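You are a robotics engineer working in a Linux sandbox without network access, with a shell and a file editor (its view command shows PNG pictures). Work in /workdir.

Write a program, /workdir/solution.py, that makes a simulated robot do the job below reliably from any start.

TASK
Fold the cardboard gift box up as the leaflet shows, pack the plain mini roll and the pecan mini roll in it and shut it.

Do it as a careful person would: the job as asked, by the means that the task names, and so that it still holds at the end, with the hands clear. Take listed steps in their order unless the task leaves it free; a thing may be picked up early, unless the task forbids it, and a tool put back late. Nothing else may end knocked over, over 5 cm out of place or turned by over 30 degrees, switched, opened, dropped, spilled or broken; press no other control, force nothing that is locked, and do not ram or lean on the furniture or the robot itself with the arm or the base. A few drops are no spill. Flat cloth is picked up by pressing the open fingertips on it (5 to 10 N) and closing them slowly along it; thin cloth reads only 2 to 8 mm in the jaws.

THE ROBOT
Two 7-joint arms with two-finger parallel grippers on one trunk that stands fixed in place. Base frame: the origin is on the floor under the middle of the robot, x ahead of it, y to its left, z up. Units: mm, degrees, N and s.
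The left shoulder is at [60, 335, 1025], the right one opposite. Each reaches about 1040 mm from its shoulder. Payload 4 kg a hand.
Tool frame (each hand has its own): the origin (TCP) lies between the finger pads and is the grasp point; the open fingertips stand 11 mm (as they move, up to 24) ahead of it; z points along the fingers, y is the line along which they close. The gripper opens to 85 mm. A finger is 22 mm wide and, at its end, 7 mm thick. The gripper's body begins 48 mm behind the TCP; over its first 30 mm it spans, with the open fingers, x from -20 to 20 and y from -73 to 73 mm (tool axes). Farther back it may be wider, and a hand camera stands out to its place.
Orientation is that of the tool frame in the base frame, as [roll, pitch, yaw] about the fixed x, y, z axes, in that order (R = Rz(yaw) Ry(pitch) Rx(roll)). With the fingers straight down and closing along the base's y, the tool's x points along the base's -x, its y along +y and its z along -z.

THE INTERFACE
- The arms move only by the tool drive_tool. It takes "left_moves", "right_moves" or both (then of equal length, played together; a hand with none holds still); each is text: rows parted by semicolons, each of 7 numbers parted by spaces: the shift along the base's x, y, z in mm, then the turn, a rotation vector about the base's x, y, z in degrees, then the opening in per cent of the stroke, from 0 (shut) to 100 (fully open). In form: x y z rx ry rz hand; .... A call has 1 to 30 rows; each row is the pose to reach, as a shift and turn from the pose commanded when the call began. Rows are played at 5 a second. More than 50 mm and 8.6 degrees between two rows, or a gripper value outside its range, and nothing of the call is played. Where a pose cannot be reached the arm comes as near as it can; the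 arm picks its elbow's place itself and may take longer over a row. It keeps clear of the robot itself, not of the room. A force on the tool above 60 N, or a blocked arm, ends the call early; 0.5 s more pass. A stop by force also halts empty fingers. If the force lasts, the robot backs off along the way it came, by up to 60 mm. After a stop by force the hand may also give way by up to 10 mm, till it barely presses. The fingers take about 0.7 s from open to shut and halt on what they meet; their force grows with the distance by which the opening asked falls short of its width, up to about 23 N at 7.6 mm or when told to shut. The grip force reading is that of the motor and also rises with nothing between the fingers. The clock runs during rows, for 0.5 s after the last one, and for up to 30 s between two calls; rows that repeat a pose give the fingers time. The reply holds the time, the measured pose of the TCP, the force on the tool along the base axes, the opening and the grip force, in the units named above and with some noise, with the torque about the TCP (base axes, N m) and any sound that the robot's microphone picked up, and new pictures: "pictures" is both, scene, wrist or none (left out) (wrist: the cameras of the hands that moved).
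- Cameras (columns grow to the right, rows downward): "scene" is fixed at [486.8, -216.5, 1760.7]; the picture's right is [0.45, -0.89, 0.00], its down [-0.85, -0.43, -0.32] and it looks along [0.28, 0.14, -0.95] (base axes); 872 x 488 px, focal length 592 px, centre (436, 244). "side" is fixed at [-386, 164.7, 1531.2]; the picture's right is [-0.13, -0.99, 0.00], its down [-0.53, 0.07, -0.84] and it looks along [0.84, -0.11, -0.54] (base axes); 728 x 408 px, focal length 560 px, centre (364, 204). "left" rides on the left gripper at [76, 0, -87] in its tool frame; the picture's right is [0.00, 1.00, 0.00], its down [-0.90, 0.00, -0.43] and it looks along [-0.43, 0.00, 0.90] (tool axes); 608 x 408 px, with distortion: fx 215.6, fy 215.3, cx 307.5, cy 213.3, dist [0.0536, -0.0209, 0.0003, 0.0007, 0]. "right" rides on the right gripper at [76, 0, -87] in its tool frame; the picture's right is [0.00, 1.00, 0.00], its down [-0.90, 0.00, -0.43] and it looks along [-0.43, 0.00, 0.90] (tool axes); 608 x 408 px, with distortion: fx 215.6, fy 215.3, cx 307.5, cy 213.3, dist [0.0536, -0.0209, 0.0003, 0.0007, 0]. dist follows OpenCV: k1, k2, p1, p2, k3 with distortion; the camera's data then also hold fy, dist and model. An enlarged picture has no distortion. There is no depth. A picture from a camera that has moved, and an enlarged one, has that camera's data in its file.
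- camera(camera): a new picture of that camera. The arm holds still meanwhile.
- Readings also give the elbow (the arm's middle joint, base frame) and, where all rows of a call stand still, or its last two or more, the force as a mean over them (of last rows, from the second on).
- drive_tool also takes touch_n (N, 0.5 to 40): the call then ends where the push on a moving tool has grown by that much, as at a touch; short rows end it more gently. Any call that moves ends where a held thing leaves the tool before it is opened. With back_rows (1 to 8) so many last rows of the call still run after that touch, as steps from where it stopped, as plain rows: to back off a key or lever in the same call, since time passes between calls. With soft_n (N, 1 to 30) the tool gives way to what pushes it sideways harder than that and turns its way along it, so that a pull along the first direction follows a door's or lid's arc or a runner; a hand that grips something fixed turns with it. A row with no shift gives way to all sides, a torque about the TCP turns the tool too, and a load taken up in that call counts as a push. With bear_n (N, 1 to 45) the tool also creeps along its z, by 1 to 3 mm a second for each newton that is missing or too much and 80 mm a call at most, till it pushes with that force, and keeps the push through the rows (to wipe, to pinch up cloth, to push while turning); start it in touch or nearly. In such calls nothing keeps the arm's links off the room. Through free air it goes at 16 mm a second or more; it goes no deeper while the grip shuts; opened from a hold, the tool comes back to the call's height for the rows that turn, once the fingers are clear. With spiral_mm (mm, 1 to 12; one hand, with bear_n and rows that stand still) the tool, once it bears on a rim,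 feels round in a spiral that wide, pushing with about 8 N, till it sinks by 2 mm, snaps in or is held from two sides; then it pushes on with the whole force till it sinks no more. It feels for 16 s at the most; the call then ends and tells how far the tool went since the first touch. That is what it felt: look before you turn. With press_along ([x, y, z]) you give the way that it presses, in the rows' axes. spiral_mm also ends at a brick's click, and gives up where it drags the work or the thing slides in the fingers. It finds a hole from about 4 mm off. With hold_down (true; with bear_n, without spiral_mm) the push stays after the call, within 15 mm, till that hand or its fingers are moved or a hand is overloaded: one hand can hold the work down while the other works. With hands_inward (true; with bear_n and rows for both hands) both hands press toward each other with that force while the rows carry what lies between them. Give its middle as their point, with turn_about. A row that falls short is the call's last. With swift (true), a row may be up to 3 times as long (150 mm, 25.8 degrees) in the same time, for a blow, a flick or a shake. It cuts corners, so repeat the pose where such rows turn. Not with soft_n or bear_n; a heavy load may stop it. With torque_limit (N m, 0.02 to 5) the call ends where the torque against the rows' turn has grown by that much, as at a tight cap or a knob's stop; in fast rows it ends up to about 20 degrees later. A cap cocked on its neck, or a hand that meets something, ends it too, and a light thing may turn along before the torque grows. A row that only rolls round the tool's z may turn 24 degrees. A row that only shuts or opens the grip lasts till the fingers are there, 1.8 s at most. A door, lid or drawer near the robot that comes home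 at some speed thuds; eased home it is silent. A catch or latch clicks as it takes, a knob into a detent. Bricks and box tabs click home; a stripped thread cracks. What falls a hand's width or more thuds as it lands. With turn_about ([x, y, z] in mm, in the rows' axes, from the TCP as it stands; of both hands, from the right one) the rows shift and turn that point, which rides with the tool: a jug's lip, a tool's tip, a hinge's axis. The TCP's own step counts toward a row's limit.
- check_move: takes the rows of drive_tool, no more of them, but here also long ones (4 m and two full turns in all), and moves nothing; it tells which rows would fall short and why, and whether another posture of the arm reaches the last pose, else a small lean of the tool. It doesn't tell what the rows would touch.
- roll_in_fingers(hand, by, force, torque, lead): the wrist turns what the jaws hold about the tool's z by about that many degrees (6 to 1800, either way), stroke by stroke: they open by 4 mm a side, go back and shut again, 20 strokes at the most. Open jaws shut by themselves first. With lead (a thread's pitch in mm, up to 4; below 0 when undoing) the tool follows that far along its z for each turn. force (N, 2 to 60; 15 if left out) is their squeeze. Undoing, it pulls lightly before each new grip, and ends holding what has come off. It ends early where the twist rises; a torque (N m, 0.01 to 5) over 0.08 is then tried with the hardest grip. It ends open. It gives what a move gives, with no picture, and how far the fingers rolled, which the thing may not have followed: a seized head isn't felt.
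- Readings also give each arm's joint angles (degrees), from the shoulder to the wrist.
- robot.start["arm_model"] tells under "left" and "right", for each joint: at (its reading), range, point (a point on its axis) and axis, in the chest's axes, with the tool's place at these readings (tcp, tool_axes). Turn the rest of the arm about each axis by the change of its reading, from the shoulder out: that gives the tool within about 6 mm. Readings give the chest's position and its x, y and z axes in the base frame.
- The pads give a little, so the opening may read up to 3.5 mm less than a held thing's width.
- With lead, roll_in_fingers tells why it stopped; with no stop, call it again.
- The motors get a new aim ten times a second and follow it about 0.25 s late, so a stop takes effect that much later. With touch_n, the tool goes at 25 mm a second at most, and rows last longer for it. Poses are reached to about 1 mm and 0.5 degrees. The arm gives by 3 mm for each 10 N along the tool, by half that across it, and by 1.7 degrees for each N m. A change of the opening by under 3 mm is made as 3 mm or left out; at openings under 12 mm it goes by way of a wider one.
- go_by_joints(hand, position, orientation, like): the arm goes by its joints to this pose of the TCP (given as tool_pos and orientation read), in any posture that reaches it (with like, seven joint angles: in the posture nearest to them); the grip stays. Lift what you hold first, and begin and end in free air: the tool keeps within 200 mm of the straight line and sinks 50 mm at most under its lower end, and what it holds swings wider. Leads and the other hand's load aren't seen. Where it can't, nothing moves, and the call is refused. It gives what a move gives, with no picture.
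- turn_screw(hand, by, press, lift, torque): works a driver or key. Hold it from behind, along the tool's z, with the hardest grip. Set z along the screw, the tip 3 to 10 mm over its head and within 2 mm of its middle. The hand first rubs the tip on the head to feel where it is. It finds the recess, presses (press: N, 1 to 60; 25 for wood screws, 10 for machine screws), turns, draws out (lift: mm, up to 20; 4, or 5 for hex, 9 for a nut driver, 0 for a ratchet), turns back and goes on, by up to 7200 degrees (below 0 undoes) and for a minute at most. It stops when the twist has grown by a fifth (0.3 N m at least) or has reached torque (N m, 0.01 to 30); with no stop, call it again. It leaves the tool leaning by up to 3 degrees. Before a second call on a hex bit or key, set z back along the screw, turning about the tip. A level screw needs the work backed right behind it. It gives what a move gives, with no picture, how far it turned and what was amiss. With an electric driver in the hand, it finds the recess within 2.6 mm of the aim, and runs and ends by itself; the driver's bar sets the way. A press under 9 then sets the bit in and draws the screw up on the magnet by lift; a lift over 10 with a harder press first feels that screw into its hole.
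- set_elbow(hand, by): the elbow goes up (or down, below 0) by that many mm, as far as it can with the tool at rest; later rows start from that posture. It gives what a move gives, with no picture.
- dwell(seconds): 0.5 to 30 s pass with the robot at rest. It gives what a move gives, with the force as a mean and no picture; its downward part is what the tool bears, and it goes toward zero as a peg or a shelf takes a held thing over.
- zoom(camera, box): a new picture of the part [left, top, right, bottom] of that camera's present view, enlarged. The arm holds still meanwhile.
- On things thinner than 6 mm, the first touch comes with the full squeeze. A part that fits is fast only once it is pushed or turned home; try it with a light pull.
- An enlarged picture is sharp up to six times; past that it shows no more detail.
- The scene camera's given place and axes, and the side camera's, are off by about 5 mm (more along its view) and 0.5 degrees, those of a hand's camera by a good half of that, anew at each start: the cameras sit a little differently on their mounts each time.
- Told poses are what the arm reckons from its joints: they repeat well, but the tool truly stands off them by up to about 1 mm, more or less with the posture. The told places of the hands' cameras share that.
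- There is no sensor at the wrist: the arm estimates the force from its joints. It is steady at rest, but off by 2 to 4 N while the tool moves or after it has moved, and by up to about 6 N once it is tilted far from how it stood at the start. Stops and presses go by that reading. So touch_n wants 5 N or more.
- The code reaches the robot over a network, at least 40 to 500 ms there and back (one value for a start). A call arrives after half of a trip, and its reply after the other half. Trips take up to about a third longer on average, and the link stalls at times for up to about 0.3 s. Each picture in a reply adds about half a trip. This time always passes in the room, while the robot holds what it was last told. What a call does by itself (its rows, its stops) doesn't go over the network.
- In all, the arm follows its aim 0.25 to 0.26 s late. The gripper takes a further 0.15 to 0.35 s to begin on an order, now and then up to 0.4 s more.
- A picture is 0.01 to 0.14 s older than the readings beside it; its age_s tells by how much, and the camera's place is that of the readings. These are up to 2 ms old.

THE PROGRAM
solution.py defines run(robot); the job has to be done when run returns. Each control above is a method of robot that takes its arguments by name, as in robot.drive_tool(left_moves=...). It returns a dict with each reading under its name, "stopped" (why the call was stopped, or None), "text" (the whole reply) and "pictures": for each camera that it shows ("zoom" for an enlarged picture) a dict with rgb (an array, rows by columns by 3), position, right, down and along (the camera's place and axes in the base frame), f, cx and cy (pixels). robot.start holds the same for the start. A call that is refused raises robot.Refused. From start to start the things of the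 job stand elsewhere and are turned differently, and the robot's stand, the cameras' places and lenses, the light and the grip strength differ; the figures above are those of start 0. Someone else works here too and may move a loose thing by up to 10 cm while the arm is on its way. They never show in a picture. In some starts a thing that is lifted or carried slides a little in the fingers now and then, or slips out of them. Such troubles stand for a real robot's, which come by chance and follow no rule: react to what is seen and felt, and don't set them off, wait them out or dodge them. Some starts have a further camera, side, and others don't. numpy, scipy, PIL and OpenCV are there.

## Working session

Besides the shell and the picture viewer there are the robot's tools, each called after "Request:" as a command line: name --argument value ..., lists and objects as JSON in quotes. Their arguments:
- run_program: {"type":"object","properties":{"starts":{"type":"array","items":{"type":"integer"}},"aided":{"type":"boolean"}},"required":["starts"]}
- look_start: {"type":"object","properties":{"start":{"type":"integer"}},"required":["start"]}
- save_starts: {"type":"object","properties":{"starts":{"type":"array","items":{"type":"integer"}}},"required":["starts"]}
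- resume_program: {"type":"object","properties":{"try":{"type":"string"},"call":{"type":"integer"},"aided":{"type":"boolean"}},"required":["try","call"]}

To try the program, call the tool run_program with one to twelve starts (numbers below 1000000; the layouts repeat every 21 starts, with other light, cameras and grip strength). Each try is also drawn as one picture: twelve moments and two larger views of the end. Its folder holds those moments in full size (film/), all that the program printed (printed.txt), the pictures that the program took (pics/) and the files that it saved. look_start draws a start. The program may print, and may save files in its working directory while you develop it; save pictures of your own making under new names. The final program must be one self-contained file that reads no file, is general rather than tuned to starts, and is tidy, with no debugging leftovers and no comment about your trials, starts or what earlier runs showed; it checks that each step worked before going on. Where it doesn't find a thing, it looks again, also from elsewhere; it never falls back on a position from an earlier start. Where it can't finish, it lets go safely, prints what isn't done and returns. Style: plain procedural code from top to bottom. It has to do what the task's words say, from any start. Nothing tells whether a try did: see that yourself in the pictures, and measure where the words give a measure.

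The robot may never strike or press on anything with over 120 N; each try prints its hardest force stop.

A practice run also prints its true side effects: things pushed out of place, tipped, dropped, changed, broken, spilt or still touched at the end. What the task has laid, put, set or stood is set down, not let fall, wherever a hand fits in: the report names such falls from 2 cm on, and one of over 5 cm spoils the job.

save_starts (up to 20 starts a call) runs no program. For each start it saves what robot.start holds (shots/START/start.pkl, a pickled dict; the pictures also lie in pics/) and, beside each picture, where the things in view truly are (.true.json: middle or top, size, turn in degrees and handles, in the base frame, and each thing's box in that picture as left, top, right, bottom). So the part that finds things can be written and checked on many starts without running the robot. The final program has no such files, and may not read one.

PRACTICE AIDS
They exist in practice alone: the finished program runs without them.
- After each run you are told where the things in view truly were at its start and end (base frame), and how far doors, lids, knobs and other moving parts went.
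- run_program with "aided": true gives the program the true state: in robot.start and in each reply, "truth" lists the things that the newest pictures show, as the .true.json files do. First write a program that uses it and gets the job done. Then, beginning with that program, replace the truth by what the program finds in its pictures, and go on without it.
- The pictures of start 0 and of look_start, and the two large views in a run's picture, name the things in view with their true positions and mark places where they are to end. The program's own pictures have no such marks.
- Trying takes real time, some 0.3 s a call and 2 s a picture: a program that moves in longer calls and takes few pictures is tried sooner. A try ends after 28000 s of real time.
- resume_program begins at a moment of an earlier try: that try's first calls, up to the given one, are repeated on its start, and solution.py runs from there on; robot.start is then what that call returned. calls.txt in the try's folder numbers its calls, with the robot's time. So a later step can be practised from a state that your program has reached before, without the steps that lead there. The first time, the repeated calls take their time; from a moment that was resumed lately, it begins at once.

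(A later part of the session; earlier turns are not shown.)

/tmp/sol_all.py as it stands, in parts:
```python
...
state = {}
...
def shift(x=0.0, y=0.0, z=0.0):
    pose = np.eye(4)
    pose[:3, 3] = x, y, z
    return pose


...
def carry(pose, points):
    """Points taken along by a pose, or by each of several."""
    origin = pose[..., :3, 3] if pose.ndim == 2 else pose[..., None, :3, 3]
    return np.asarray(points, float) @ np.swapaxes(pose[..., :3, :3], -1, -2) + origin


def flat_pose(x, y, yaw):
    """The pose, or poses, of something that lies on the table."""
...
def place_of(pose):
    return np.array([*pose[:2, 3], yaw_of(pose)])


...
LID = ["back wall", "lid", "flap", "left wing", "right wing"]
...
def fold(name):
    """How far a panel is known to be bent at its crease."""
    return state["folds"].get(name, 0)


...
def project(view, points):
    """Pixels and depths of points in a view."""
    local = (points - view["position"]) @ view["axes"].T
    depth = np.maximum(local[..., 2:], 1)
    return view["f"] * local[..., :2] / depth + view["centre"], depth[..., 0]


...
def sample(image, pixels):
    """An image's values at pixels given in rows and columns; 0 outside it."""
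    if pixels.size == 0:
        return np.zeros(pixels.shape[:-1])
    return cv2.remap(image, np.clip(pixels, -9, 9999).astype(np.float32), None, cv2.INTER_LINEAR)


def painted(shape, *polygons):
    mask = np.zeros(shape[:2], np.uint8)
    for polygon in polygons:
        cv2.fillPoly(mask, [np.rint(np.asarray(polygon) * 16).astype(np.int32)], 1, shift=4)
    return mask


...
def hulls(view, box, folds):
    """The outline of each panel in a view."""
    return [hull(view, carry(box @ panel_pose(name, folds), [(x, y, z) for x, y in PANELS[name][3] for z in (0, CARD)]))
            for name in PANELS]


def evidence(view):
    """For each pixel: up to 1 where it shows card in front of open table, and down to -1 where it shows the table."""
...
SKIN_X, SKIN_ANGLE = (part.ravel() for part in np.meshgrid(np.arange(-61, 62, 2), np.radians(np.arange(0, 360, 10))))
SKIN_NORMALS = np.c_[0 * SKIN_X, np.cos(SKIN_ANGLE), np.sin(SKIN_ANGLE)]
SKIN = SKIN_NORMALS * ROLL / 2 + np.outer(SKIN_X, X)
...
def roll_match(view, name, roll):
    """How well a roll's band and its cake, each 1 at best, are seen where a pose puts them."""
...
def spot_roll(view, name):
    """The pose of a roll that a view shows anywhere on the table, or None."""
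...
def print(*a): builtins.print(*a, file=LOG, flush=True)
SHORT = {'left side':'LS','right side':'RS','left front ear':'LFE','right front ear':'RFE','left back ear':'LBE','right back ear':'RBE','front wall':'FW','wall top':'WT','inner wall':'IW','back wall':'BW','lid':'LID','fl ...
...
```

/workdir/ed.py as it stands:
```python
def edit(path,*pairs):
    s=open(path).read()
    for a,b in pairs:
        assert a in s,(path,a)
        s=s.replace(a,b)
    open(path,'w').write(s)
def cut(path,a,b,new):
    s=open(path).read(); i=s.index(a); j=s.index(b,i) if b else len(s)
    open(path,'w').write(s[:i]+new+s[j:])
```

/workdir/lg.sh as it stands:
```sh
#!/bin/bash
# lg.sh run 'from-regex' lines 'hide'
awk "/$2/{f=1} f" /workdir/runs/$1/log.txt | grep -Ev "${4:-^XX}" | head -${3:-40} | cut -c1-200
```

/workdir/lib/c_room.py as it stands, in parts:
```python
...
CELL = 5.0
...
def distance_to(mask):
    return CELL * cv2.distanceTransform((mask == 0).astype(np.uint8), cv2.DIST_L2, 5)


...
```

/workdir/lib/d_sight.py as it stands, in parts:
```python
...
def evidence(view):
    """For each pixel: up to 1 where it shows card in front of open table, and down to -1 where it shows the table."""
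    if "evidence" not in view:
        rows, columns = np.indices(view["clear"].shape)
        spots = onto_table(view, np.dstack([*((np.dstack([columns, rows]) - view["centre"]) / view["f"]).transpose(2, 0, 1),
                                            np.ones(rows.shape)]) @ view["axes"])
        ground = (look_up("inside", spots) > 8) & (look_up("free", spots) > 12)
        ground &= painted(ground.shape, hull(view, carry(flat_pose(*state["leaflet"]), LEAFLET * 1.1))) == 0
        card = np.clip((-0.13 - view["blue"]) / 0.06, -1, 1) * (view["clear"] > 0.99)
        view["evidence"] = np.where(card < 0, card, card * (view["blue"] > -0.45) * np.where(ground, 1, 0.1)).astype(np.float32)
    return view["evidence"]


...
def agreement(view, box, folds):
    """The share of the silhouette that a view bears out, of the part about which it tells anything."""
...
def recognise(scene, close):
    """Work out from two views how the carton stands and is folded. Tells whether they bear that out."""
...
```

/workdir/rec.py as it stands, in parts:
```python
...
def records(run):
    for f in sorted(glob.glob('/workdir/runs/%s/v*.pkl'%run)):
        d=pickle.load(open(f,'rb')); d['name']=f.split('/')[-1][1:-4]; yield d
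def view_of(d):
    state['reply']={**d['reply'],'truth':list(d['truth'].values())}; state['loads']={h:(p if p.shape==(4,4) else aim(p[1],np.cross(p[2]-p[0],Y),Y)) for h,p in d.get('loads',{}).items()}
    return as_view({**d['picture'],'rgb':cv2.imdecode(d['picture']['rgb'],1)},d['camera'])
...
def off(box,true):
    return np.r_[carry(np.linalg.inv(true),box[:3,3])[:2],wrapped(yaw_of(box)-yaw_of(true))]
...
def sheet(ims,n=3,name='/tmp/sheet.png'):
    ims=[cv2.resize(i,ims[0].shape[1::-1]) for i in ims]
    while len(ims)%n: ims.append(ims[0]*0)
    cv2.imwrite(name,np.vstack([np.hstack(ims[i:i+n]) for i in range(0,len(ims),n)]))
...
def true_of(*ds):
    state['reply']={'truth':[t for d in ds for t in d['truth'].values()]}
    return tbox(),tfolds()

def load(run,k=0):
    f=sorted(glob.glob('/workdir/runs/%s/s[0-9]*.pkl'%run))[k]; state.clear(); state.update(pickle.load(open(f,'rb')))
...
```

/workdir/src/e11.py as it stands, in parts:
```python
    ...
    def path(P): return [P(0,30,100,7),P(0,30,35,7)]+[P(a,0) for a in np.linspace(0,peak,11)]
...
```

```bash
cd /workdir; ./lg.sh 087_start30 'stroke #752' 70 'holder'; ./lg.sh 087_start30 'fold in the left wing' 45 '^stroke'
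```

```text
stroke #752 | r[-30.  53. 174.] e[-0.2  0.3 -0.4] F[-0.8  0.6  1.4] w61.9 | box[-2.  2.  1.] y0 t0 LID=5 RBE=89 LBE=89 BW=82
stroke #753 | r[-30.  34. 175.] e[0.  1.  0.2] F[-0.5  1.5  1.9] w61.9 | box[-2.  2.  1.] y0 t0 BW=88
stroke #754 | r[-30.   2. 168.] e[-0.1  0.3 -0.2] F[-1.1  2.   3.8] w62.4 | box[-2.  2.  2.] y0 t0 LID=23 BW=90
stroke #755 | r[-30. -23. 154.] e[-0.2  0.5  0.5] F[-1.   3.1  2.7] w62.4 | box[-2.  2.  2.] y0 t0 LID=41
stroke #756 | r[-30. -10. 153.] e[0.1 1.  0.6] F[-1.5  1.8  1.6] w38.4 | box[-2.  2.  2.] y0 t1
stroke #757 | r[-30. -24. 149.] e[-0.4  1.2  5.5] F[0.4 4.4 9.2] w39.1 | box[-2.  2.  3.] y0 t2 FL=62 RBE=91
stroke #758 | r[-31. -27. 147.] e[-0.5  1.7  7.6] F[ 1.1  4.5 12.1] w38.4 | box[-2.  2.  4.] y0 t2 FL=70 RW=80 LBE=90
stroke #759 | r[-31. -26. 138.] e[-0.7 -1.5 11.3] F[-1.4 -0.7 15.2] w53.2 | box[-2.  2.  1.] y0 t0
stroke #760 | r[-30. -19. 123.] e[ 0.2 -2.   6.9] F[-0.5 -2.6  9.7] w66.0 | box[-2.  2.  1.] y0 t0 FL=63
stroke #761 | r[-30. -17. 118.] e[-0.  -2.5 15.1] F[-0.  -2.3 21.5] w68.0 | box[-2.  2.  1.] y0 t0 FL=69
stroke #762 | r[-30. -15. 114.] e[ 0.1 -3.1 20.4] F[ 0.9 -2.8 27.5] w68.8 | box[-2.  2.  1.] y0 t0 FL=75 RBE=90
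Could not shut the lid: the lid sticks.
SEEN #775 [602.   7. 155.] [-0.6 -1.2  0.2] BW 43/47 LID 25/21 ('plain', array([-2., 37., -0.])) ('pecan', array([ -1., -18.,  -1.]))
== shut the lid
PLAN 0.5 [0.  0.  0.5] right [602.   7.] 155 
  glance l [-0.  -0.   0.3]
  glance r [ 1.3 -2.5 -0.1]
stroke #789 | r[-30. 104. 158.] e[-0.5  0.2  0.7] F[1.2 0.9 0.3] w61.9 | box[-2.  3.  1.] y0 t0 FL=58 LID=21 RBE=88 LBE=87 BW=50
stroke #790 | r[-30.  75. 170.] e[-0.3  0.2  0.2] F[-0.7  1.1  1.7] w61.9 | box[-2.  3.  1.] y0 t0 LID=23 BW=61
stroke #791 | r[-30.  44. 175.] e[-0.1  0.6  0.2] F[-0.6  0.7  0.8] w61.9 | box[-2.  3.  1.] y0 t0 LID=26 LBE=88 BW=71
stroke #792 | r[-31.  34. 176.] e[-0.5  0.6  0.8] F[0.4 2.5 2.5] w61.9 | box[-2.  3.  1.] y0 t0 BW=75
stroke #793 | r[-30.   2. 169.] e[0.  0.2 0.8] F[-0.5  1.4  1.7] w61.9 | box[-2.  3.  1.] y0 t0 LID=31 RBE=89 BW=85
stroke #794 | r[-31. -24. 154.] e[-0.5 -0.3  1.2] F[0.9 1.4 2.4] w61.9 | box[-2.  3.  2.] y0 t0 LID=41 BW=90 LBE=90
stroke #795 | r[-30. -11. 153.] e[-0.4  0.1  0.8] F[-0.9  1.7  2.5] w38.4 | box[-2.  3.  2.] y0 t1
stroke #796 | r[-31. -24. 149.] e[-0.7  0.8  5.6] F[-0.5  3.9  8.7] w38.9 | box[-2.  3.  3.] y0 t2 FL=61
stroke #797 | r[-30. -28. 147.] e[-0.5  1.4  7.7] F[ 1.2  4.3 12. ] w39.1 | box[-2.  2.  4.] y0 t2 FL=68 RW=79
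stroke #798 | r[-31. -26. 139.] e[-0.6 -1.7 11.9] F[-0.3  0.6 16.4] w53.2 | box[-2.  2.  1.] y0 t0 RBE=90
stroke #799 | r[-30. -19. 122.] e[-0.2 -2.   6.4] F[-0.8 -2.9  8.8] w66.0 | box[-2.  2.  1.] y0 t0 FL=62
stroke #800 | r[-30. -18. 118.] e[-0.4 -2.9 15.2] F[-0.  -0.9 19.8] w67.6 | box[-2.  2.  1.] y0 t0 FL=67
stroke #801 | r[-30. -15. 114.] e[-0.4 -3.5 20.6] F[-0.8 -3.2 28. ] w69.1 | box[-2.  2.  1.] y0 t0 FL=74
Could not shut the lid: the lid sticks.
SEEN #814 [602.  13. 160.] [-0.2 -0.7  0.1] LID 25/21 ('plain', array([-2., 37., -0.])) ('pecan', array([ -1., -18.,  -1.]))
== shut the lid
PLAN 0.9 [0.  0.2 0.7] right [602.  13.] 160 
  glance l [0.6 0.2 0.2]
  glance r [ 0.6 -2.5 -0. ]
stroke #829 | r[-29. 103. 158.] e[ 0.6 -0.  -0.1] F[-1.6  0.8  1.6] w61.9 | box[-1.  3.  1.] y0 t0 FL=58 LID=21 RBE=88 LBE=87 BW=51
stroke #830 | r[-30.  74. 170.] e[ 0.5 -0.6 -0.3] F[-2.   0.9  1. ] w61.9 | box[-1.  3.  1.] y0 t0 LID=23 BW=62
stroke #831 | r[-29.  43. 175.] e[ 0.6 -0.4  0.3] F[-0.7  0.7  1.6] w61.9 | box[-1.  3.  1.] y0 t0 LID=26 LBE=88 BW=71
stroke #832 | r[-30.  33. 176.] e[ 0.3 -0.3  0.3] F[-0.7  1.1  2.8] w61.9 | box[-1.  3.  1.] y0 t0 BW=75
stroke #833 | r[-30.   2. 168.] e[ 0.4 -0.2 -0.1] F[-0.7  0.3  2.6] w61.9 | box[-1.  3.  1.] y0 t0 LID=31 RBE=89 BW=85
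stroke #834 | r[-29. -24. 154.] e[0.8 0.  0.4] F[1.  2.6 4.3] w62.4 | box[-1.  3.  2.] y0 t0 LID=41 BW=90 LBE=90
stroke #835 | r[-30. -11. 153.] e[0.2 0.5 0.8] F[-1.4  0.3  2. ] w38.4 | box[-1.  3.  2.] y0 t1
stroke #836 | r[-30. -24. 149.] e[-0.4  1.1  5.5] F[1.1 4.6 9.6] w38.9 | box[-2.  3.  3.] y0 t2 FL=61
stroke #837 | r[-30. -27. 146.] e[-0.4  1.9  7.2] F[ 0.6  3.8 10.1] w39.1 | box[-2.  3.  4.] y0 t2 FL=69
stroke #838 | r[-30. -26. 139.] e[-0.5 -1.6 11.4] F[ 0.  -0.4 14.9] w52.8 | box[-2.  3.  1.] y0 t0
stroke #839 | r[-30. -19. 122.] e[-0.4 -1.3  6.1] F[-1.3 -1.5  9.7] w66.0 | box[-2.  3.  1.] y0 t0 FL=67 RW=77
stroke #840 | r[-30. -16. 117.] e[-0.5 -1.4 13.7] F[-1.1 -0.2 17.6] w67.6 | box[-2.  3.  1.] y0 t0 FL=74
stroke #841 | r[-31. -13. 112.] e[-0.7 -0.7 18. ] F[ 0.2 -0.5 26. ] w68.0 | box[-2.  3.  1.] y0 t0 FL=84
stroke #842 | r[-31.  -7. 105.] e[-1.5  1.1 19.7] F[ 2.9  5.5 29. ] w66.8 | box[-2.  3.  1.] y0 t0 FL=99
Could not shut the lid: the lid sticks.
SEEN #855 [604.  20. 165.] [ 0.1 -0.8  0.1]  ('plain', array([-2., 38., -0.])) ('pecan', array([ -1., -18.,  -1.]))
== shut the lid
PLAN 1.6 [0.  0.6 0.9] right [604.  20.] 165 
  glance l [ 0.7 -0.   0.2]
  glance r [ 0.2 -2.1  0. ]
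stroke #870 | r[-30. 102. 159.] e[ 0.3 -0.4  0.2] F[-1.9  0.1  0.7] w61.9 | box[-0.  2.  2.] y0 t0 FL=59 LID=21 RBE=88 LBE=87 BW=51
stroke #871 | r[-30.  74. 170.] e[ 0.5 -0.2 -0.2] F[1.2 0.9 2. ] w62.4 | box[-0.  2.  2.] y0 t0 LID=23 BW=61
stroke #872 | r[-30.  43. 175.] e[-0.3 -0.5 -0.5] F[1.2 1.7 1.6] w62.4 | box[-0.  2.  2.] y0 t1 LID=26 LBE=88 BW=71
stroke #873 | r[-30.  33. 175.] e[-0.3 -0.1 -0.1] F[ 1.1 -0.3  0.9] w62.4 | box[-0.  2.  2.] y0 t1 BW=74
stroke #874 | r[-30.   1. 169.] e[-0.2 -0.8  0.1] F[-1.   0.9  1.9] w62.4 | box[-0.  2.  2.] y0 t1 LID=31 RBE=89 BW=85
stroke #875 | r[-31. -24. 153.] e[-0.9  0.2 -0. ] F[0.1 2.4 3.8] w62.4 | box[-0.  2.  2.] y0 t0 LID=41 LBE=90 BW=90
stroke #876 | r[-30. -12. 152.] e[-0.2 -0.5  0.3] F[1.4 0.9 1.3] w38.4 | box[-0.  2.  3.] y0 t1
stroke #877 | r[-32. -24. 148.] e[-1.5  1.1  4.6] F[0.6 2.7 6.9] w38.9 | box[-0.  2.  4.] y0 t2 FL=64
stroke #878 | r[-32. -28. 146.] e[-1.8  1.5  6.9] F[ 0.2  4.9 11.6] w39.1 | box[-1.  1.  4.] y0 t3 FL=71
stroke #879 | r[-31. -21. 131.] e[-1.3  3.4  4.1] F[1.6 4.3 9.4] w58.8 | box[-1.  1.  1.] y0 t0 LID=39
stroke #880 | r[-30. -18. 121.] e[ 0.1 -1.2  5.3] F[ 0.1 -1.7 10.1] w66.8 | box[-1.  1.  1.] y0 t0 FL=62 LID=40
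stroke #881 | r[-30. -19. 119.] e[-0.3 -3.8 16. ] F[ 1.  -1.6 21.8] w68.0 | box[-1.  1.  1.] y0 t0 LID=43
stroke #882 | r[-30. -16. 115.] e[-0.4 -4.2 21.4] F[ 0.9 -4.4 27. ] w69.6 | box[-1.  1.  1.] y0 t0 FL=68 BW=89
Could not shut the lid: the lid sticks.
== fold in the left wing
PLAN 6.8 [3.1 1.5 0.1 2. ] right [ 400. -150.] -120 slide
  glance r [-0.4  0.5  0.5]
SEEN #394 [ 401. -150. -120.] [-0.5 -0.5  0.2] 
== fold in the left wing
PLAN 4.1 [0.2 1.8 0.1 2. ] right [ 401. -150.] -120 
  glance l [ 0.3 -0.2  0.2]
  glance r [-0.4 -0.9 -0.1]
mid #419 | l[-124.   38.  137.] e[-2.5  1.  -0.2] F[-2.6  5.5 -0.6] w0.0 | r[ -0.  60. 168.] e[-0.3 -1.6  1. ] F[-0.1 -0.9  5.9] w3.1 | box[ 1. -9.  1.] y1 t0 FL=0 LW=52
peak #421 | l[-73.  44. 136.] e[-1.9 -2.3 -1.1] F[-3.7 -2.9 -0.4] w0.0 | r[  2.  64. 167.] e[2.1 2.1 0.6] F[3.1 1.6 3.2] w2.9 | box[ 1. -9.  2.] y0 t0 LW=160 LID=13 BW=77
SEEN #432 [ 400. -147. -120.] [-1.4 -0.7  0.1] BW 41/40 LW 94/94
== fold in the right wing
PLAN 7.6 [3.9 1.2 0.1 2. ] right [675.   0.] 105 slide
  glance r [-0.7 -1.2  0.3]
SEEN #452 [675.  -2. 105.] [-0.3  0.2  0.3] 
== fold in the right wing
PLAN 3.3 [0.  1.2 0.1 2. ] right [675.  -2.] 105 
  glance l [-0.3  0.2  0.6]
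  glance r [1.7 0.2 0.1]
mid #478 | l[122.  39. 137.] e[1.2 2.  0.2] F[ 2.2  3.9 -0.6] w0.0 | r[ -2.  58. 168.] e[-1.9 -3.5  1.4] F[-1.  -4.2  3.6] w3.1 | box[-4. -9.  1.] y-1 t0 RW=48
peak #480 | l[ 77.  42. 137.] e[ 5.6 -4.4 -0.6] F[ 5.8 -4.7 -1.8] w0.0 | r[ -5.  61. 168.] e[-4.8 -1.1  0.9] F[-4.4  3.3  4.7] w3.1 | box[ -4. -11.   2.] y0 t0 RW=156 LID=11 BW=79
SEEN #493 [678.   2. 104.] [ 0.9 -0.5 -0.3] RW 91/91
== fold in the flap
PLAN 0.0 [0. 0. 0.] right [678.   2.] 104 
  glance l [-0.3  0.   0. ]
  glance r [ 1.4 -0.4 -0.1]
SEEN #527 [680.   5. 104.] [ 1.2 -0.1 -0.3] FL 60/58 RW 81/81
== pack the plain roll
  find plain [ 694. -736.  148.] 767.0 [-0.5 -2.1  0.   0.   0. ]
DIRECT right 0.0 (0, 15, 0)
PLAN 2.2 [2.2 0. ] right [650.   0.] 90 slide
  glance l [-1.  -0.4 -0.3]
SEEN #553 [650.  -2.  90.] [-0.7 -0.5  0.2] 
== pack the plain roll
PLAN 0.0 [0. 0.] right [650.  -2.] 90 
  check plain [-0.7 -1.6  0.   0.   0. ]
    STOP stopped in row 3 (right hand): the held thing left the tool; the commanded pose is now the measured 
   grip 37.2 37.6 0.4666666666666666 [ 0.1 -0.4  0.7]
   grip 36.2 34.8 1.5 [0.7 0.9 2.7]
    STOP stopped in row 3 (right hand): the held thing left the tool; the commanded pose is now the measured 
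   lifted 1.633333333333333
  glance r [-0.2 -0.6 -0.3]
   carried 0.03333333333333333
Could not pack the plain roll: the plain roll slipped out.
SEEN #595 [650.  -2.  90.] [-0.6 -0.2  0.2] 
```

```bash
cd /workdir; cat runs/087_start30/printed.txt | tail -40 | cut -c1-400; ls runs/087_start30 | grep -v '^[sv][0-9]'; ./lg.sh 087_start27 'pack the plain' 30
```

```text
calls.txt
film
film.png
log.txt
pics
printed.txt
solution.py
== pack the plain roll
  find plain [ 894. -191.   85.] 767.0 [ 0.  -0.5  0.   0.   0. ]
NEARER right [ 893.5 -191. ] 85.0 -> 1.0907271618711376 [ 743.5 -191. ] 105.00000000000001 (np.float64(-25.0), -5, 0)
  check plain [ 0.  -0.5  0.   0.   0. ]
   grip 37.2 37.7 1.9666666666666668 [-2.7  0.9  2.1]
   lifted 1.7
    STOP stopped in row 6 (right hand): the held thing left the tool; the commanded pose is now the measured 
   carried 0.03333333333333333
Could not pack the plain roll: the plain roll slipped out.
SEEN #588 [366. 122. -62.] [-1.7  0.   0.4] WT 86/92 IW 94/87
== pack the plain roll
Could not pack the plain roll: the plain roll is not to be found.
SEEN #613 [366. 122. -61.] [-1.   0.1  0.6] WT 86/92 IW 94/87
== pack the plain roll
Could not pack the plain roll: the plain roll is not to be found.
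SEEN #638 [366. 122. -61.] [-1.7 -0.2  0.4] WT 86/92 IW 94/87
== pack the plain roll
Could not pack the plain roll: the plain roll is not to be found.
SEEN #663 [366. 122. -61.] [-1.6  0.1  0.4] WT 86/92 IW 94/87
== pack the plain roll
Giving up: the hands cannot pack the plain roll. Not done: pack the plain roll; pack the pecan roll; shut the lid.
```

```bash
cd /workdir; ./lg.sh 087_start30 'fold in the flap' 12; ./lg.sh 087_start27 'fold in the left wing' 50 '^(PLAN|  glance)'|grep -E 'SEEN|W=|peak' | cut -c1-20,60-220;  ./lg.sh 087_start22 'fold in the left wing' 80 '^(PLAN|  glance)'|grep -E 'SEEN|[LR]W=|peak' | cut -c1-220
```

```text
== fold in the flap
PLAN 0.0 [0. 0. 0.] right [678.   2.] 104 
  glance l [-0.3  0.   0. ]
  glance r [ 1.4 -0.4 -0.1]
stroke #511 | r[-26.  44. 211.] e[-1.   0.8  0.3] F[-0.4  3.7  2.3] w42.8 | box[-2. -1.  3.] y0 t1 FL=8 RBE=89 BW=78 LID=11 RW=86
stroke #512 | r[-25.  61. 201.] e[ 0.4 -0.2  0.3] F[ 0.7 -0.4  2. ] w15.1 | box[-2. -2.  2.] y0 t1 FL=7 RW=85
stroke #514 | r[-25. 189.  93.] e[ 0.5 -1.9  0.8] F[ 4.  -6.7  1.5] w3.1 | box[-1. -2.  1.] y0 t0 FL=101 LID=1 RBE=88 BW=22 RW=81
stroke #516 | r[-26. 160. 183.] e[-0.6  0.2 -0.1] F[ 1.8 -1.4  1.4] w48.4 | box[-1. -2.  1.] y0 t0 FL=58 BW=40
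SEEN #527 [680.   5. 104.] [ 1.2 -0.1 -0.3] FL 60/58 RW 81/81
== pack the plain roll
  find plain [ 694. -736.  148.] 767.0 [-0.5 -2.1  0.   0.   0. ]
DIRECT right 0.0 (0, 15, 0)
SEEN #434 [ 451.   294/100
stroke #450 | r[ -0..3  0.9] w42.2 | box[-0.  1.  1.] y0 t0 FL=2 IW=87 WT=94 LBE=89 BW=82 LID=10 RBE=89
mid #460 | l[-124.  .8  0.6] w0.0 | r[ -0.  59. 169.] e[-0.  -2.9  2. ] F[ 4.2 -2.7  6. ] w3.3 | box[ 2. -6.  1.] y1 t0 FL=-0 LW=48 LID=4 BW=86 WT=92 RS=90
peak #462 | l[-75.   -0.1] w0.0 | r[  1.  63. 168.] e[0.8 1.9 0.9] F[5.1 1.4 4.6] w3.3 | box[ 1. -9.  2.] y0 t0 LW=165 LID=12 BW=78
stroke #467 | r[ -1..3  3.6] w44.0 | box[1. 1. 1.] y0 t0 LID=1 LW=97 BW=43 LBE=87 RBE=87
SEEN #472 [ 449.   2BW 44/43 LW 97/97
SEEN #488 [376. 129.87 BW 38/39
stroke #503 | l[ -1..8  0.4] w42.5 | box[-0. -0.  2.] y0 t0 RBE=89 BW=85 LID=6 LBE=89
stroke #504 | l[ -1..   0.9] w14.8 | box[-1. -1.  2.] y0 t0 BW=83
mid #512 | r[124.  33] w0.0 | l[ -1.  60. 168.] e[-0.5 -2.   1.7] F[-0.8 -3.8  4.8] w3.3 | box[ -2. -10.   1.] y-1 t0 RW=48
peak #514 | r[ 74.    2.6] w0.0 | l[ -2.  64. 168.] e[-2.3  1.9  1.4] F[-4.   1.2  3.9] w3.3 | box[-3. -9.  2.] y0 t0 RW=164 LID=12 BW=77
stroke #519 | l[ -0..1  0.8] w44.0 | box[-1. -2.  1.] y0 t0 LID=1 RW=96 BW=43 RBE=87 LBE=87
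SEEN #524 [373. 128.87 RW 95/96
stroke #540 | l[-27..6 -0.1] w43.3 | box[-0. -2.  4.] y0 t2 FL=12 RBE=89 BW=76 LID=11 RW=92
stroke #541 | l[-25.8] w15.5 | box[-1. -3.  2.] y1 t1 FL=16 FW=89
stroke #543 | l[-22..3 -0.6] w3.0 | box[ 0. -3.  2.] y0 t0 FL=102 LID=0 RBE=87 BW=21 RW=90
stroke #545 | l[-26..4 -1.2] w48.1 | box[-1. -3.  1.] y0 t0 FL=58 BW=39
SEEN #553 [366. 122.87 FL 59/58 RW 89/90
SEEN #588 [366. 122.87
SEEN #613 [366. 122.87
SEEN #638 [366. 122.87
SEEN #663 [366. 122.87
SEEN #400 [623. -49.  44.] [-1.7  0.2 -0.7] RS 85/89
mid #425 | r[-122.   38.  136.] e[-1.1  1.1 -0.7] F[-4.8  4.   2.2] w0.0 | l[  4.  60. 167.] e[ 3.5 -1.2  0.5] F[ 4.5 -0.5  0.8] w3.1 | box[ 7. -9.  2.] y1 t0 FL=0 LW=46 WT=93
peak #427 | r[-75.  42. 136.] e[-3.2 -4.3 -1.1] F[-5.1 -3.1  1.9] w0.0 | l[  6.  63. 167.] e[6.  1.3 0.3] F[6.  4.6 2.4] w3.1 | box[ 8. -6.  2.] y0 t0 LW=148 LID=9 BW=80
stroke #433 | l[  1. 196. 199.] e[ 0.9  0.7 -0.7] F[ 1.8 -0.1  0.5] w44.1 | box[2. 2. 1.] y0 t0 LID=1 LW=86 BW=40 LBE=87 RBE=87
SEEN #438 [624. -50.  44.] [-2.7 -0.3 -0.8] WT 86/93 IW 94/86 BW 40/40 FL 8/0 LW 88/86
SEEN #457 [403.  29. -61.] [-1.   1.3 -1. ] WT 86/93 IW 94/86 FL 8/0
mid #479 | r[123.  38. 137.] e[2.2 1.1 0. ] F[ 0.5  3.3 -1.3] w0.0 | l[  0.  59. 165.] e[ 0.3 -2.5 -1.5] F[-5.1 -2.1  2.2] w3.1 | box[ -3. -10.   4.] y-1 t3 RW=50 LID=7 LBE=89 WT=93
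peak #481 | r[ 75.  45. 138.] e[ 3.3 -1.   0.4] F[ 3.7 -4.2 -0.4] w0.0 | l[ -2.  64. 165.] e[-1.9  2.8 -1.4] F[-6.6  3.6  0.3] w2.7 | box[-4. -3.  5.] y0 t3 RW=156 LID=9 BW=78
stroke #485 | l[  0. 196. 200.] e[ 0.3  0.7 -0.1] F[-1.7 -0.7  1.3] w44.1 | box[-1.  7.  1.] y0 t0 LID=1 RW=91 BW=40 RBE=87 LBE=87
SEEN #490 [408.  31. -61.] [-0.3  0.4 -0.8] WT 86/93 IW 94/86 FL 8/0 RW 90/91
SEEN #516 [406.  28. -61.] [-0.3  0.6 -0.7] WT 86/95 IW 94/85 BW 32/37 LID 9/-0 FL 0/57
SEEN #531 [400.  76. -16.] [ 1.4  0.1 -0.4] WT 86/94 IW 94/85 BW 9/37 LID 51/-0 FL 0/57 RW 95/90
SEEN #555 [402.  55. -15.] [ 0.8  0.1 -0.4] WT 86/94 IW 94/85 BW 13/35 LID 46/-1 FL 0/57 LW 94/86 RW 97/90
SEEN #571 [426.  49.  -0.] [ 1.  -0.9 -0.8] WT 86/94 IW 94/85 BW 14/34 LID 45/-1 FL 0/57 LW 94/86 RW 98/90
SEEN #599 [424.  43.  -1.] [ 1.1 -0.4 -0.2] WT 86/94 IW 94/85 BW 15/36 LID 46/-0 FL 0/57 LW 94/86 RW 97/90
SEEN #626 [425.  38.  -2.] [ 0.5  0.1 -0.3] WT 86/94 IW 94/85 BW 17/37 LID 45/-0 FL 0/57 LW 95/86 RW 98/90
```

```bash
cd /workdir; ls runs | awk -F_ '$1>=68' | tr '\n' ' '; ls src | tr '\n' ' '; grep -B3 -A8 '^ *55[0-9] \|^56[0-9] ' runs/087_start30/calls.txt | head -5 | cut -c1-200; grep -nE '^ *(56[5-9]|57[0-9])\b' runs/087_start30/calls.txt | cut -c1-330
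```

```text
068_start17 069_start17 070_start11 071_start11 071_start32 072_start17 072_start38 072_start59 073_start17 074_start17 075_start17 076_start17 077_start17 078_start17 079_start17 080_start17 081_start17 082_start17 082_start59 083_start11 083_start12 083_start3 084_start3 085_start3 086_start22 086_start24 086_start27 086_start30 086_start33 086_start35 087_start22 087_start27 087_start30 087_start35 e1.py e10.py e11.py e12.py e13.py e14.py e15.py e16.py e17.py e18.py e19.py e2.py e20.py e21.py e22.py e23.py e24.py e25.py e26.py e27.py e28.py e29.py e3.py e30.py e31.py e32.py e33.py e34.py e35.py e36.py e37.py e38.py e39.py e4.py e40.py e41.py e5.py e6.py e7.py e8.py e9.py xfold.py xkin.py xlib.py 547 1089.5 s drive_tool
548 1092.3 s drive_tool
549 1094.0 s drive_tool
550 1094.2 s camera
551 1097.5 s drive_tool
565:565 1123.0 s dwell
566:566 1124.2 s dwell
567:567 1125.5 s drive_tool
568:568 1126.8 s drive_tool
569:569 1128.1 s drive_tool
570:570 1129.3 s dwell
571:571 1130.5 s dwell
572:572 1131.8 s dwell
573:573 1133.0 s drive_tool
574:574 1134.2 s dwell
575:575 1135.4 s dwell
576:576 1136.6 s dwell
577:577 1139.3 s drive_tool
578:578 1142.1 s drive_tool
579:579 1144.8 s drive_tool
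```

```bash
cd /workdir; for r in 072_start17 072_start59 072_start38 074_start17 076_start17 078_start17 080_start17 082_start17 082_start59; do echo "--- $r"; (cat runs/$r/log.txt 2>/dev/null || cat runs/$r/printed.txt) | head -14 | cut -c1-150; done
```

```text
--- 072_start17
   roll plain [844.0, -72.0, 767.0] -60.0 0
   roll pecan [923.0, -211.0, 767.0] -60.0 0
   roll plain [844.0, -72.0, 767.0] -60.0 0
left 2.25 [ 0.5  0.2 -0.9]
    STOP stopped in row 3 (left hand): the held thing left the tool; the commanded pose is now the measured o
    STOP stopped in row 3 (left hand): the held thing left the tool; the commanded pose is now the measured o
    STOP stopped in row 3 (left hand): the held thing left the tool; the commanded pose is now the measured o
plain [(43.2, 0.0), (40.5, 0.2), (36.7, 1.6), (34.0, 0.5), (39.7, 0.2)]
   roll pecan [923.0, -211.0, 767.0] -60.0 0
right 3.625 [ 0.3  0.4 -0.9]
pecan [(43.2, 0.0), (40.5, 0.5), (35.6, 3.1), (34.3, 5.2), (31.6, 6.3)]
--- 072_start59
   roll plain [844.0, -72.0, 767.0] -60.0 0
   roll pecan [923.0, -211.0, 767.0] -60.0 0
   roll plain [844.0, -72.0, 767.0] -60.0 0
left 2.25 [ 0.5  0.2 -0.9]
plain [(43.2, 0.0), (40.4, 0.3), (36.9, 2.7), (34.4, 4.5), (32.0, 8.1)]
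   roll pecan [923.0, -211.0, 767.0] -60.0 0
right 3.625 [ 0.3  0.4 -0.9]
    STOP stopped in row 3 (right hand): the held thing left the tool; the commanded pose is now the measured 
pecan [(43.2, 0.0), (40.4, 0.1), (36.4, 2.2), (34.4, 0.9), (32.0, 6.1)]
--- 072_start38
   roll plain [844.0, -72.0, 767.0] -60.0 0
   roll pecan [923.0, -211.0, 767.0] -60.0 0
   roll plain [844.0, -72.0, 767.0] -60.0 0
left 2.25 [ 0.5  0.2 -0.9]
plain [(43.2, 0.0), (40.8, 0.5), (37.2, 1.7), (34.8, 3.8), (33.3, 7.7)]
   roll pecan [923.0, -211.0, 767.0] -60.0 0
right 3.625 [ 0.3  0.4 -0.9]
pecan [(43.2, 0.0), (40.5, 0.2), (37.2, 2.0), (34.8, 4.3), (32.7, 6.2)]
--- 074_start17
--- 076_start17
direct
    STOP stopped in row 6 (left hand): the held thing left the tool; the commanded pose is now the measured o
   36.5 (2.3, 37.3, 0.5) 37.3 0.6
direct
   36.5 (2.0, 36.5, 0.8) 36.5 0.6
direct
    STOP stopped in row 6 (left hand): the held thing left the tool; the commanded pose is now the measured o
   35 (2.3, 35.1, 0.1) 35.1 1.0
steps
   43 (2.0, 43.2, 0.1) 43.2 0.1
   39.8 (1.9, 40.5, 0.2) 40.5 0.0
   36.6 (1.9, 37.3, 0.0) 37.3 0.0
steps
   43 (2.3, 43.2, 0.1) 43.2 0.0
--- 078_start17
    STOP stopped in row 8 (left hand): the held thing left the tool; the commanded pose is now the measured o
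   36 8 [(2.3, 36.5, 0.1), (3.5, 36.5, 0.8), (4.7, 36.5, 0.9)]
   35 8 [(2.4, 34.3, 1.6), (3.6, 34.8, 1.3), (4.9, 34.8, 1.2)]
   35 2 [(1.6, 34.3, 2.0), (2.8, 34.3, 1.5), (4.1, 34.3, 1.7)]
    STOP stopped in row 8 (left hand): the held thing left the tool; the commanded pose is now the measured o
   33 8 [(2.0, 33.2, 0.8), (3.2, 33.2, 1.1), (4.5, 33.2, 1.0)]
--- 080_start17
   wedge [(3.0, 37.5, 3.2), (4.2, 37.5, 2.4), (5.4, 37.5, 2.3)]
[ 1.8 -0.2  5.3]
   lift [(1.6, 37.3, 1.2), (2.8, 37.3, 1.5), (4.0, 37.3, 1.4)]
[845.0, -70.0, 778.0]
   (34, 37.2) [(1.8, 37.3, 6.8), (3.0, 37.5, 1.1), (4.2, 37.5, 1.0)]
   (34, 34, 37.2) [(2.1, 38.9, 0.5), (3.3, 36.7, 1.6), (4.5, 36.7, 2.8)]
   (33, 36.2) [(1.7, 45.9, 0.0), (2.9, 38.3, 0.0), (4.2, 36.7, 0.6)]
   (33, 33, 36.2) [(1.8, 36.5, 0.8), (3.1, 36.5, 1.0), (4.3, 36.5, 0.8)]
--- 082_start17
   roll plain [844.0, -72.0, 767.0] -60.0 0
   roll pecan [923.0, -211.0, 767.0] -60.0 0
left [(0, 1.7, 0.0, 24.9), (85, 1.9, 85.3, 0.2), (50, 1.5, 50.5, 0.1), (46, 1.4, 46.4, 0.1), (42, 1.3, 42.4, 0.1), (38.3, 1.4, 38.3, 0.1), (46, 1.4, 4
right [(0, 2.1, 0.0, 27.9), (85, 1.9, 85.3, 0.0), (50, 1.6, 50.5, 0.0), (46, 1.1, 46.4, 0.1), (42, 1.1, 42.4, 0.0), (38.3, 1.4, 38.3, 0.1), (46, 1.2, 
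   roll plain [844.0, -72.0, 767.0] -60.0 0
plain 38.3 (37.3, 1.2, 1.7) 0 up (37.3, 1.9) [844.0, -72.0, 776.0]
plain 37.5 (37.5, 1.5, 1.3) 0 up (37.5, 1.6) [844.0, -72.0, 777.0]
plain 38.3 (38.1, 1.5, 1.5) 0 up (38.1, 1.5) [844.0, -72.0, 776.0]
plain 37.5 (37.3, 2.0, 2.4) 0 up (37.3, 1.6) [844.0, -72.0, 776.0]
plain 38.3 (38.3, 1.1, 0.9) 0 up (38.3, 1.1) [844.0, -73.0, 776.0]
plain 37.5 (35.9, 2.9, 3.1) 0 up (35.9, 2.8) [844.0, -72.0, 776.0]
plain 38.3 (38.3, 1.0, 1.1) 0 up (38.3, 1.2) [844.0, -73.0, 776.0]
plain 37.5 (37.3, 2.2, 2.7) 0 up (36.7, 1.5) [844.0, -73.0, 776.0]
   roll pecan [923.0, -211.0, 767.0] -60.0 0
--- 082_start59
   roll plain [844.0, -72.0, 767.0] -60.0 0
   roll pecan [923.0, -211.0, 767.0] -60.0 0
left [(0, 1.6, 0.0, 24.4), (85, 2.2, 85.2, 0.0), (50, 1.7, 50.4, 0.0), (46, 1.6, 46.4, 0.0), (42, 1.3, 42.4, 0.0), (38.3, 1.7, 38.4, 0.1), (46, 1.6, 4
right [(0, 2.2, 0.0, 24.5), (85, 2.3, 85.2, 0.0), (50, 1.8, 50.4, 0.0), (46, 1.5, 46.4, 0.1), (42, 1.5, 42.4, 0.1), (38.3, 1.7, 38.4, 0.0), (46, 1.5, 
   roll plain [844.0, -72.0, 767.0] -60.0 0
plain 38.3 (38.4, 1.1, 0.9) 0 up (38.4, 0.8) [844.0, -72.0, 776.0]
plain 37.5 (38.0, 0.9, 0.6) 0 up (38.0, 1.2) [844.0, -73.0, 777.0]
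plain 38.3 (37.6, 1.4, 1.3) 0 up (37.6, 1.8) [845.0, -73.0, 776.0]
plain 37.5 (38.0, 0.9, 1.7) 0 up (38.0, 2.0) [845.0, -73.0, 776.0]
plain 38.3 (38.4, 1.1, 0.6) 0 up (38.4, 1.3) [845.0, -73.0, 776.0]
    STOP stopped in row 1 (left hand): the held thing left the tool; the commanded pose is now the measured o
plain 37.5 (38.0, 2.2, 2.0) 0 up (38.0, 1.4) [845.0, -72.0, 776.0]
plain 38.3 (38.0, 1.9, 1.6) 0 up (37.6, 1.9) [845.0, -73.0, 776.0]
plain 37.5 (38.0, 1.6, 0.9) 0 up (38.0, 0.4) [845.0, -73.0, 776.0]
```

```bash
cd /workdir; for r in 072_start17 076_start17 078_start17 082_start17; do echo "--- $r"; awk '/^def run/{c++} c>=1' runs/$r/solution.py | tac | awk '{print} /^def run/{exit}' | tac | head -40 | cut -c1-190; done
```

```text
--- 072_start17
def run(robot):
    begin(robot); cheat(); room(17)
    for n in ('plain','pecan'): note_roll(n,troll(n))
    park('left'); park('right')
    for n,gs in (('plain',roll_grasps((0,-10,10),range(-30,31,15))),('pecan',roll_grasps(range(-30,31,5),range(-45,46,15)))):
        R=troll(n); cost,h,g=best_grasp(n,R,gs); print(h,g['cost'],g['pose'][:3,2])
        travel(h,shift(z=70)@R@g['pose'],58); move(h,R@g['pose'],step=12); out=[]
        for w in (43,39.8,36.6,33.4,30.2):
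            grip(h,w); out.append((round(width(h),1),squeezed(h)))
        print(n,out); grip(h,58); nudge(h,70*Z); park(h)
--- 076_start17
def run(robot):
    begin(robot); h='left'; g=measured(h)
    def soft(w,n):
        t=state['reply']['time']
        r=move(h,*[shift(z=0.4*(k%2))@g for k in range(1,n+1)],opening=w); a=(round(r['time']-t,1),width(h),squeezed(h)); call('dwell',seconds=.5)
        print('  ',w,a,width(h),squeezed(h))
    for name,seq in (('direct',(36.5,)),('direct',(36.5,)),('direct',(35,)),('steps',(43,39.8,36.6)),('steps',(43,39.8,36.6,33.4)),('direct',(34,))):
        print(name); grip(h,50)
        for w in seq: soft(w,6)
--- 078_start17
def run(robot):
    begin(robot); h='left'; g=measured(h); ax=flat_pose(0,0,-60)[:3,0]
    def soft(w,n):
        t=state['reply']['time']
        r=move(h,*[shift(*(ax*2.5*(k%2)))@g for k in range(1,n+1)],opening=w); out=[(round(r['time']-t,1),width(h),squeezed(h))]
        for i in range(2):
            r=call('dwell',seconds=.5); out.append((round(r['time']-t,1),width(h),squeezed(h)))
        print('  ',w,n,out)
    for o,w,n in ((50,36,8),(50,35,8),(50,35,2),(50,33,8)):
        grip(h,o); soft(w,n)
--- 082_start17
def run(robot):
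    begin(robot); cheat(); room(17)
    for n in ('plain','pecan'): note_roll(n,troll(n))
    for h in HANDS:
        out=[]
        for w in (0,85,50,46,42,38.3,46,37.5,46,36.6):
            t=state['reply']['time']; r=move(h,state['aim'][h],opening=w); out.append((w,round(r['time']-t,1),round(width(h),1),squeezed(h)))
        print(h,out)
    park('left'); park('right')
    for n,gs in (('plain',roll_grasps((0,-10,10),range(-30,31,15))),('pecan',roll_grasps(range(-30,31,5),range(-45,46,15)))):
        R=troll(n); cost,h,g=best_grasp(n,R,gs); G=R@g['pose']; way=R[:3,:3]@g['way']
        travel(h,shift(z=70)@G,50); move(h,shift(*(25*way))@G,step=12)
        for k in range(8):
            if n=='plain':
                move(h,G,step=8,opening=46); w=(38.3,37.5)[k%2]; grip(h,w); f=0
            else:
                grip(h,46); move(h,shift(*(25*way))@G,step=8); w=(37,36.2)[k%2]; grip(h,w); f=force(h); move(h,shift(*(-2*way))@G,step=3); f=force(h)-f; move(h,G)
            a=(round(width(h),1),squeezed(h)); call('dwell',seconds=1); a+=(squeezed(h),)
            nudge(h,10*Z,step=3); call('dwell',seconds=2); b=(round(width(h),1),squeezed(h)); call('camera',camera=h)
            print(n,w,a,f,'up',b,truth().get(n+' mini roll',{}).get('centre')); nudge(h,-10*Z,step=3)
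        grip(h,58); nudge(h,70*Z); park(h)
```

```bash
cd /workdir; sed -n '558,582p' runs/087_start30/calls.txt | awk '{printf "%s:%s:%s  ",$1,$2,substr($4,1,3)}'; echo; sed -n '603,632p' runs/087_start30/calls.txt | awk '{printf "%s:%s:%s  ",$1,$2,substr($4,1,3)}'; echo; cat runs/082_start59/log.txt | sed -n '3,4p' | cut -c1-300
```

```text
558:1112.3:cam  559:1113.5:dri  560:1115.2:dri  561:1117.3:dri  562:1118.6:dri  563:1120.5:dri  564:1121.7:dwe  565:1123.0:dwe  566:1124.2:dwe  567:1125.5:dri  568:1126.8:dri  569:1128.1:dri  570:1129.3:dwe  571:1130.5:dwe  572:1131.8:dwe  573:1133.0:dri  574:1134.2:dwe  575:1135.4:dwe  576:1136.6:dwe  577:1139.3:dri  578:1142.1:dri  579:1144.8:dri  580:1145.9:dri  581:1146.1:cam  582:1146.5:cam  
603:1181.3:cam  604:1182.6:dri  605:1184.3:dri  606:1185.6:dri  607:1187.0:dri  608:1188.3:dri  609:1189.5:dwe  610:1190.7:dwe  611:1191.9:dwe  612:1193.6:dri  613:1195.0:dri  614:1196.3:dri  615:1197.5:dwe  616:1198.7:dwe  617:1199.9:dwe  618:1201.6:dri  619:1203.0:dri  620:1204.3:dri  621:1205.5:dwe  622:1206.7:dwe  623:1207.9:dwe  624:1209.2:dri  625:1210.4:dwe  626:1211.7:dwe  627:1212.9:dwe  628:1214.4:dri  629:1217.1:dri  630:1220.3:dri  631:1221.9:dri  632:1222.2:cam  
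left [(0, 1.6, 0.0, 24.4), (85, 2.2, 85.2, 0.0), (50, 1.7, 50.4, 0.0), (46, 1.6, 46.4, 0.0), (42, 1.3, 42.4, 0.0), (38.3, 1.7, 38.4, 0.1), (46, 1.6, 46.4, 0.0), (37.5, 1.5, 37.2, 0.1), (46, 1.6, 46.4, 0.0), (36.6, 1.6, 37.2, 0.2)]
right [(0, 2.2, 0.0, 24.5), (85, 2.3, 85.2, 0.0), (50, 1.8, 50.4, 0.0), (46, 1.5, 46.4, 0.1), (42, 1.5, 42.4, 0.1), (38.3, 1.7, 38.4, 0.0), (46, 1.5, 46.4, 0.1), (37.5, 1.4, 37.2, 0.0), (46, 1.5, 46.4, 0.1), (36.6, 1.6, 36.4, 0.1)]
```

```bash
cd /workdir; cat > t_insp.py <<'EOF'
from rec import *
import sys
for run in sys.argv[1:]:
    R=list(records(run)); S=sorted(int(f[-8:-4]) for f in glob.glob('/workdir/runs/%s/s[0-9]*.pkl'%run))
    for a,b in zip(R,R[1:]):
        if a['tag']=='inspect' and b['tag']=='inspect' and a['camera']=='scene' and b['camera']!='scene':
            n=int(a['name'][:4]); f=[s for s in S if s<n][-1]
            state.clear(); state.update(pickle.load(open('/workdir/runs/%s/s%04d.pkl'%(run,f),'rb'))); state.update(box=a['box'],folds=dict(a['folds']))
            V=[view_of(a),view_of(b)]; tb,tf=true_of(a,b); prior=dict(state['folds'])
            if max(abs(prior.get(k,0)-tf.get(k,0)) for k in LID)>30 and 'keep' not in sys.argv: state['folds'].update({k:tf.get(k,0) for k in LID})
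            ok=recognise(*V); ag=agreement(V[1],state['box'],state['folds'])
            bad=' '.join('%s %.0f/%.0f'%(SHORT[k],fold(k),tf[k]) for k in tf if abs(fold(k)-tf[k])>(6 if k in LID else 12))
            o=off(state['box'],tb)
            if bad or not ok or abs(o).max()>2.5 or ag<.88: print(run,n,ok,'%.2f'%ag,o,bad)
EOF
python - <<'EOF'
from ed import *
edit('lib/d_sight.py',("card * (view[\"blue\"] > -0.45) * np.where(ground, 1, 0.1))","card * (view[\"blue\"] > -0.45) * ground)"))
edit('lib/c_room.py',("return CELL * cv2.distanceTransform((mask == 0).astype(np.uint8), cv2.DIST_L2, 5)","return CELL * np.minimum(cv2.distanceTransform((mask == 0).astype(np.uint8), cv2.DIST_L2, 5), sum(mask.shape))"))
EOF
grep -n "inner > 0" lib/d_sight.py; export OMP_NUM_THREADS=1; (python t_insp.py 087_start22 087_start27 > /tmp/a.txt 2>&1 &  python t_insp.py 087_start30 087_start35 > /tmp/b.txt 2>&1; wait); cat /tmp/a.txt /tmp/b.txt
```

```text
157:    right, wrong = (outer < -0.5) & (inner > 0), (inner < -0.5) | (outer > 0.5)
087_start22 435 True 0.98 [-2.7 -0.3 -0.8] FL 8/0
087_start22 455 True 0.98 [-1.   1.3 -1. ] FL 8/0
087_start22 488 True 0.98 [-0.3  0.4 -0.8] FL 8/0
087_start22 514 True 0.98 [-0.3  0.6 -0.7] LID 9/-0
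087_start35 287 True 0.96 [2.5 0.1 0.2] 
087_start35 373 True 0.98 [-0.5  0.9 -0.1] IW 89/71
087_start35 485 True 0.95 [1.6 0.6 0. ] LID 7/-0 RW 43/1
```

```bash
cd /workdir; cat > /tmp/t.py <<'EOF'
import sys; sys.path.insert(0,'/workdir')
from rec import *
R=[d for d in records('087_start27') if 588<int(d['name'][:4])<612]
ims=[]
for d in R:
    state.clear(); state.update(pickle.load(open('/workdir/runs/087_start27/s0588.pkl','rb'))); v=view_of(d); t=d['truth'].get('plain mini roll')
    r=spot_roll(v,'plain')
    if t:
        T=shift(z=t['centre'][2]-740)@flat_pose(*t['centre'][:2],t['yaw'])
        print(d['name'],None if r is None else place_of(r),t['centre'],t['yaw'],t['tilt'],roll_match(v,'plain',T).round(2).tolist())
        p=project(v,T[:3,3])[0].astype(int); im=np.pad(v['rgb'][...,::-1].astype(np.uint8),((100,100),(100,100),(0,0)))
        c=im[p[1]+30:p[1]+170,p[0]+30:p[0]+170]
        if c.shape[:2]==(140,140): ims.append(cv2.resize(c,None,fx=2,fy=2))
sheet(ims[:4],4)
EOF
python /tmp/t.py
```

```text
0590_scene None [816.0, -189.0, 760.0] 86.0 100 [0.93, -0.38]
0591_side None [816.0, -189.0, 760.0] 86.0 100 [0.0, 0.0]
0593_right None [816.0, -189.0, 760.0] 86.0 100 [0.98, -0.1]
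0595_left None [816.0, -189.0, 760.0] 86.0 100 [0.0, 0.0]
0598_right None [816.0, -189.0, 760.0] 86.0 100 [-0.0, -0.01]
0601_right None [816.0, -189.0, 760.0] 86.0 100 [0.97, -0.34]
0603_left None [816.0, -189.0, 760.0] 86.0 100 [0.91, -0.25]
0607_right None [816.0, -189.0, 760.0] 86.0 100 [0.4, -0.12]
0611_scene None [816.0, -189.0, 760.0] 86.0 100 [0.93, -0.38]
```

View /tmp/sheet.png

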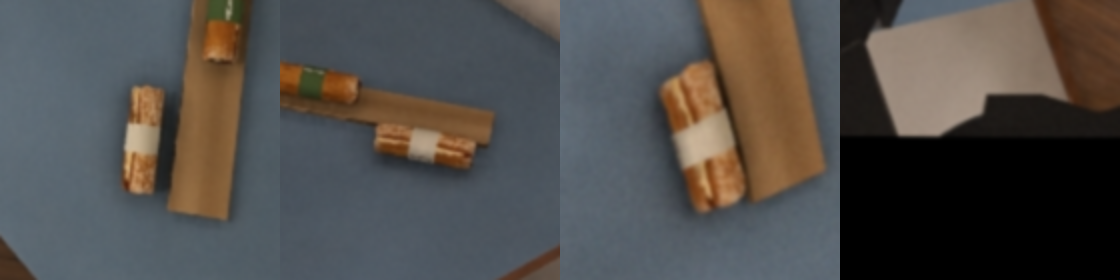

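```bash
cd /workdir; cat > /tmp/t.py <<'EOF'
import sys; sys.path.insert(0,'/workdir')
from rec import *
np.set_printoptions(precision=2)
R=[d for d in records('087_start27') if d['name'][:4] in('0590','0593','0601','0603')]
for d in R:
    state.clear(); state.update(pickle.load(open('/workdir/runs/087_start27/s0588.pkl','rb'))); v=view_of(d)
    w=(v['tint']@(1,-1)).astype(np.float32)
    for n in('plain','pecan'):
        t=d['truth'].get(n+' mini roll')
        if not t: continue
        T=shift(z=t['centre'][2]-740)@flat_pose(*t['centre'][:2],t['yaw']); P=carry(T,SKIN); rays=v['position']-P; f=(SKIN_NORMALS@T[:3,:3].T*rays).sum(1)/np.linalg.norm(rays,axis=1)>.4
        s=sample(w,project(v,P)[0][None])[0]; print(d['name'],n,np.percentile(s[f&(abs(SKIN_X)>20)&(abs(SKIN_X)<56)],(10,30,50,70,90)),'band',np.percentile(s[f&(abs(SKIN_X)<12)],(10,50,90)))
    m=(v['evidence'] if 'evidence' in v else evidence(v))>.9; m&=painted(m.shape,*hulls(v,state['box'],state['folds']))>0
    if m.any(): print('   card',np.percentile(w[m],(10,50,90,99)))
EOF
python /tmp/t.py
```

```text
0590_scene plain [0.71 0.85 0.94 1.03 1.18] band [0.37 0.48 0.54]
0590_scene pecan [1.15 1.39 1.59 1.71 1.85] band [0.53 0.62 0.78]
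   card [0.49 0.55 0.63 0.71]
0593_right plain [0.83 0.94 1.07 1.25 1.52] band [0.43 0.46 0.53]
0593_right pecan [0. 0. 0. 0. 0.] band [0. 0. 0.]
   card [0.5  0.57 0.65 0.73]
0601_right plain [0.76 0.9  0.96 1.05 1.21] band [0.38 0.47 0.53]
0601_right pecan [1.11 1.42 1.66 1.73 1.83] band [0.5  0.58 0.65]
   card [0.48 0.51 0.58 0.71]
0603_left plain [0.84 0.96 1.03 1.12 1.29] band [0.42 0.49 0.55]
0603_left pecan [1.15 1.5  1.74 1.82 1.96] band [0.52 0.61 0.68]
   card [0.5  0.57 0.65 0.75]
```

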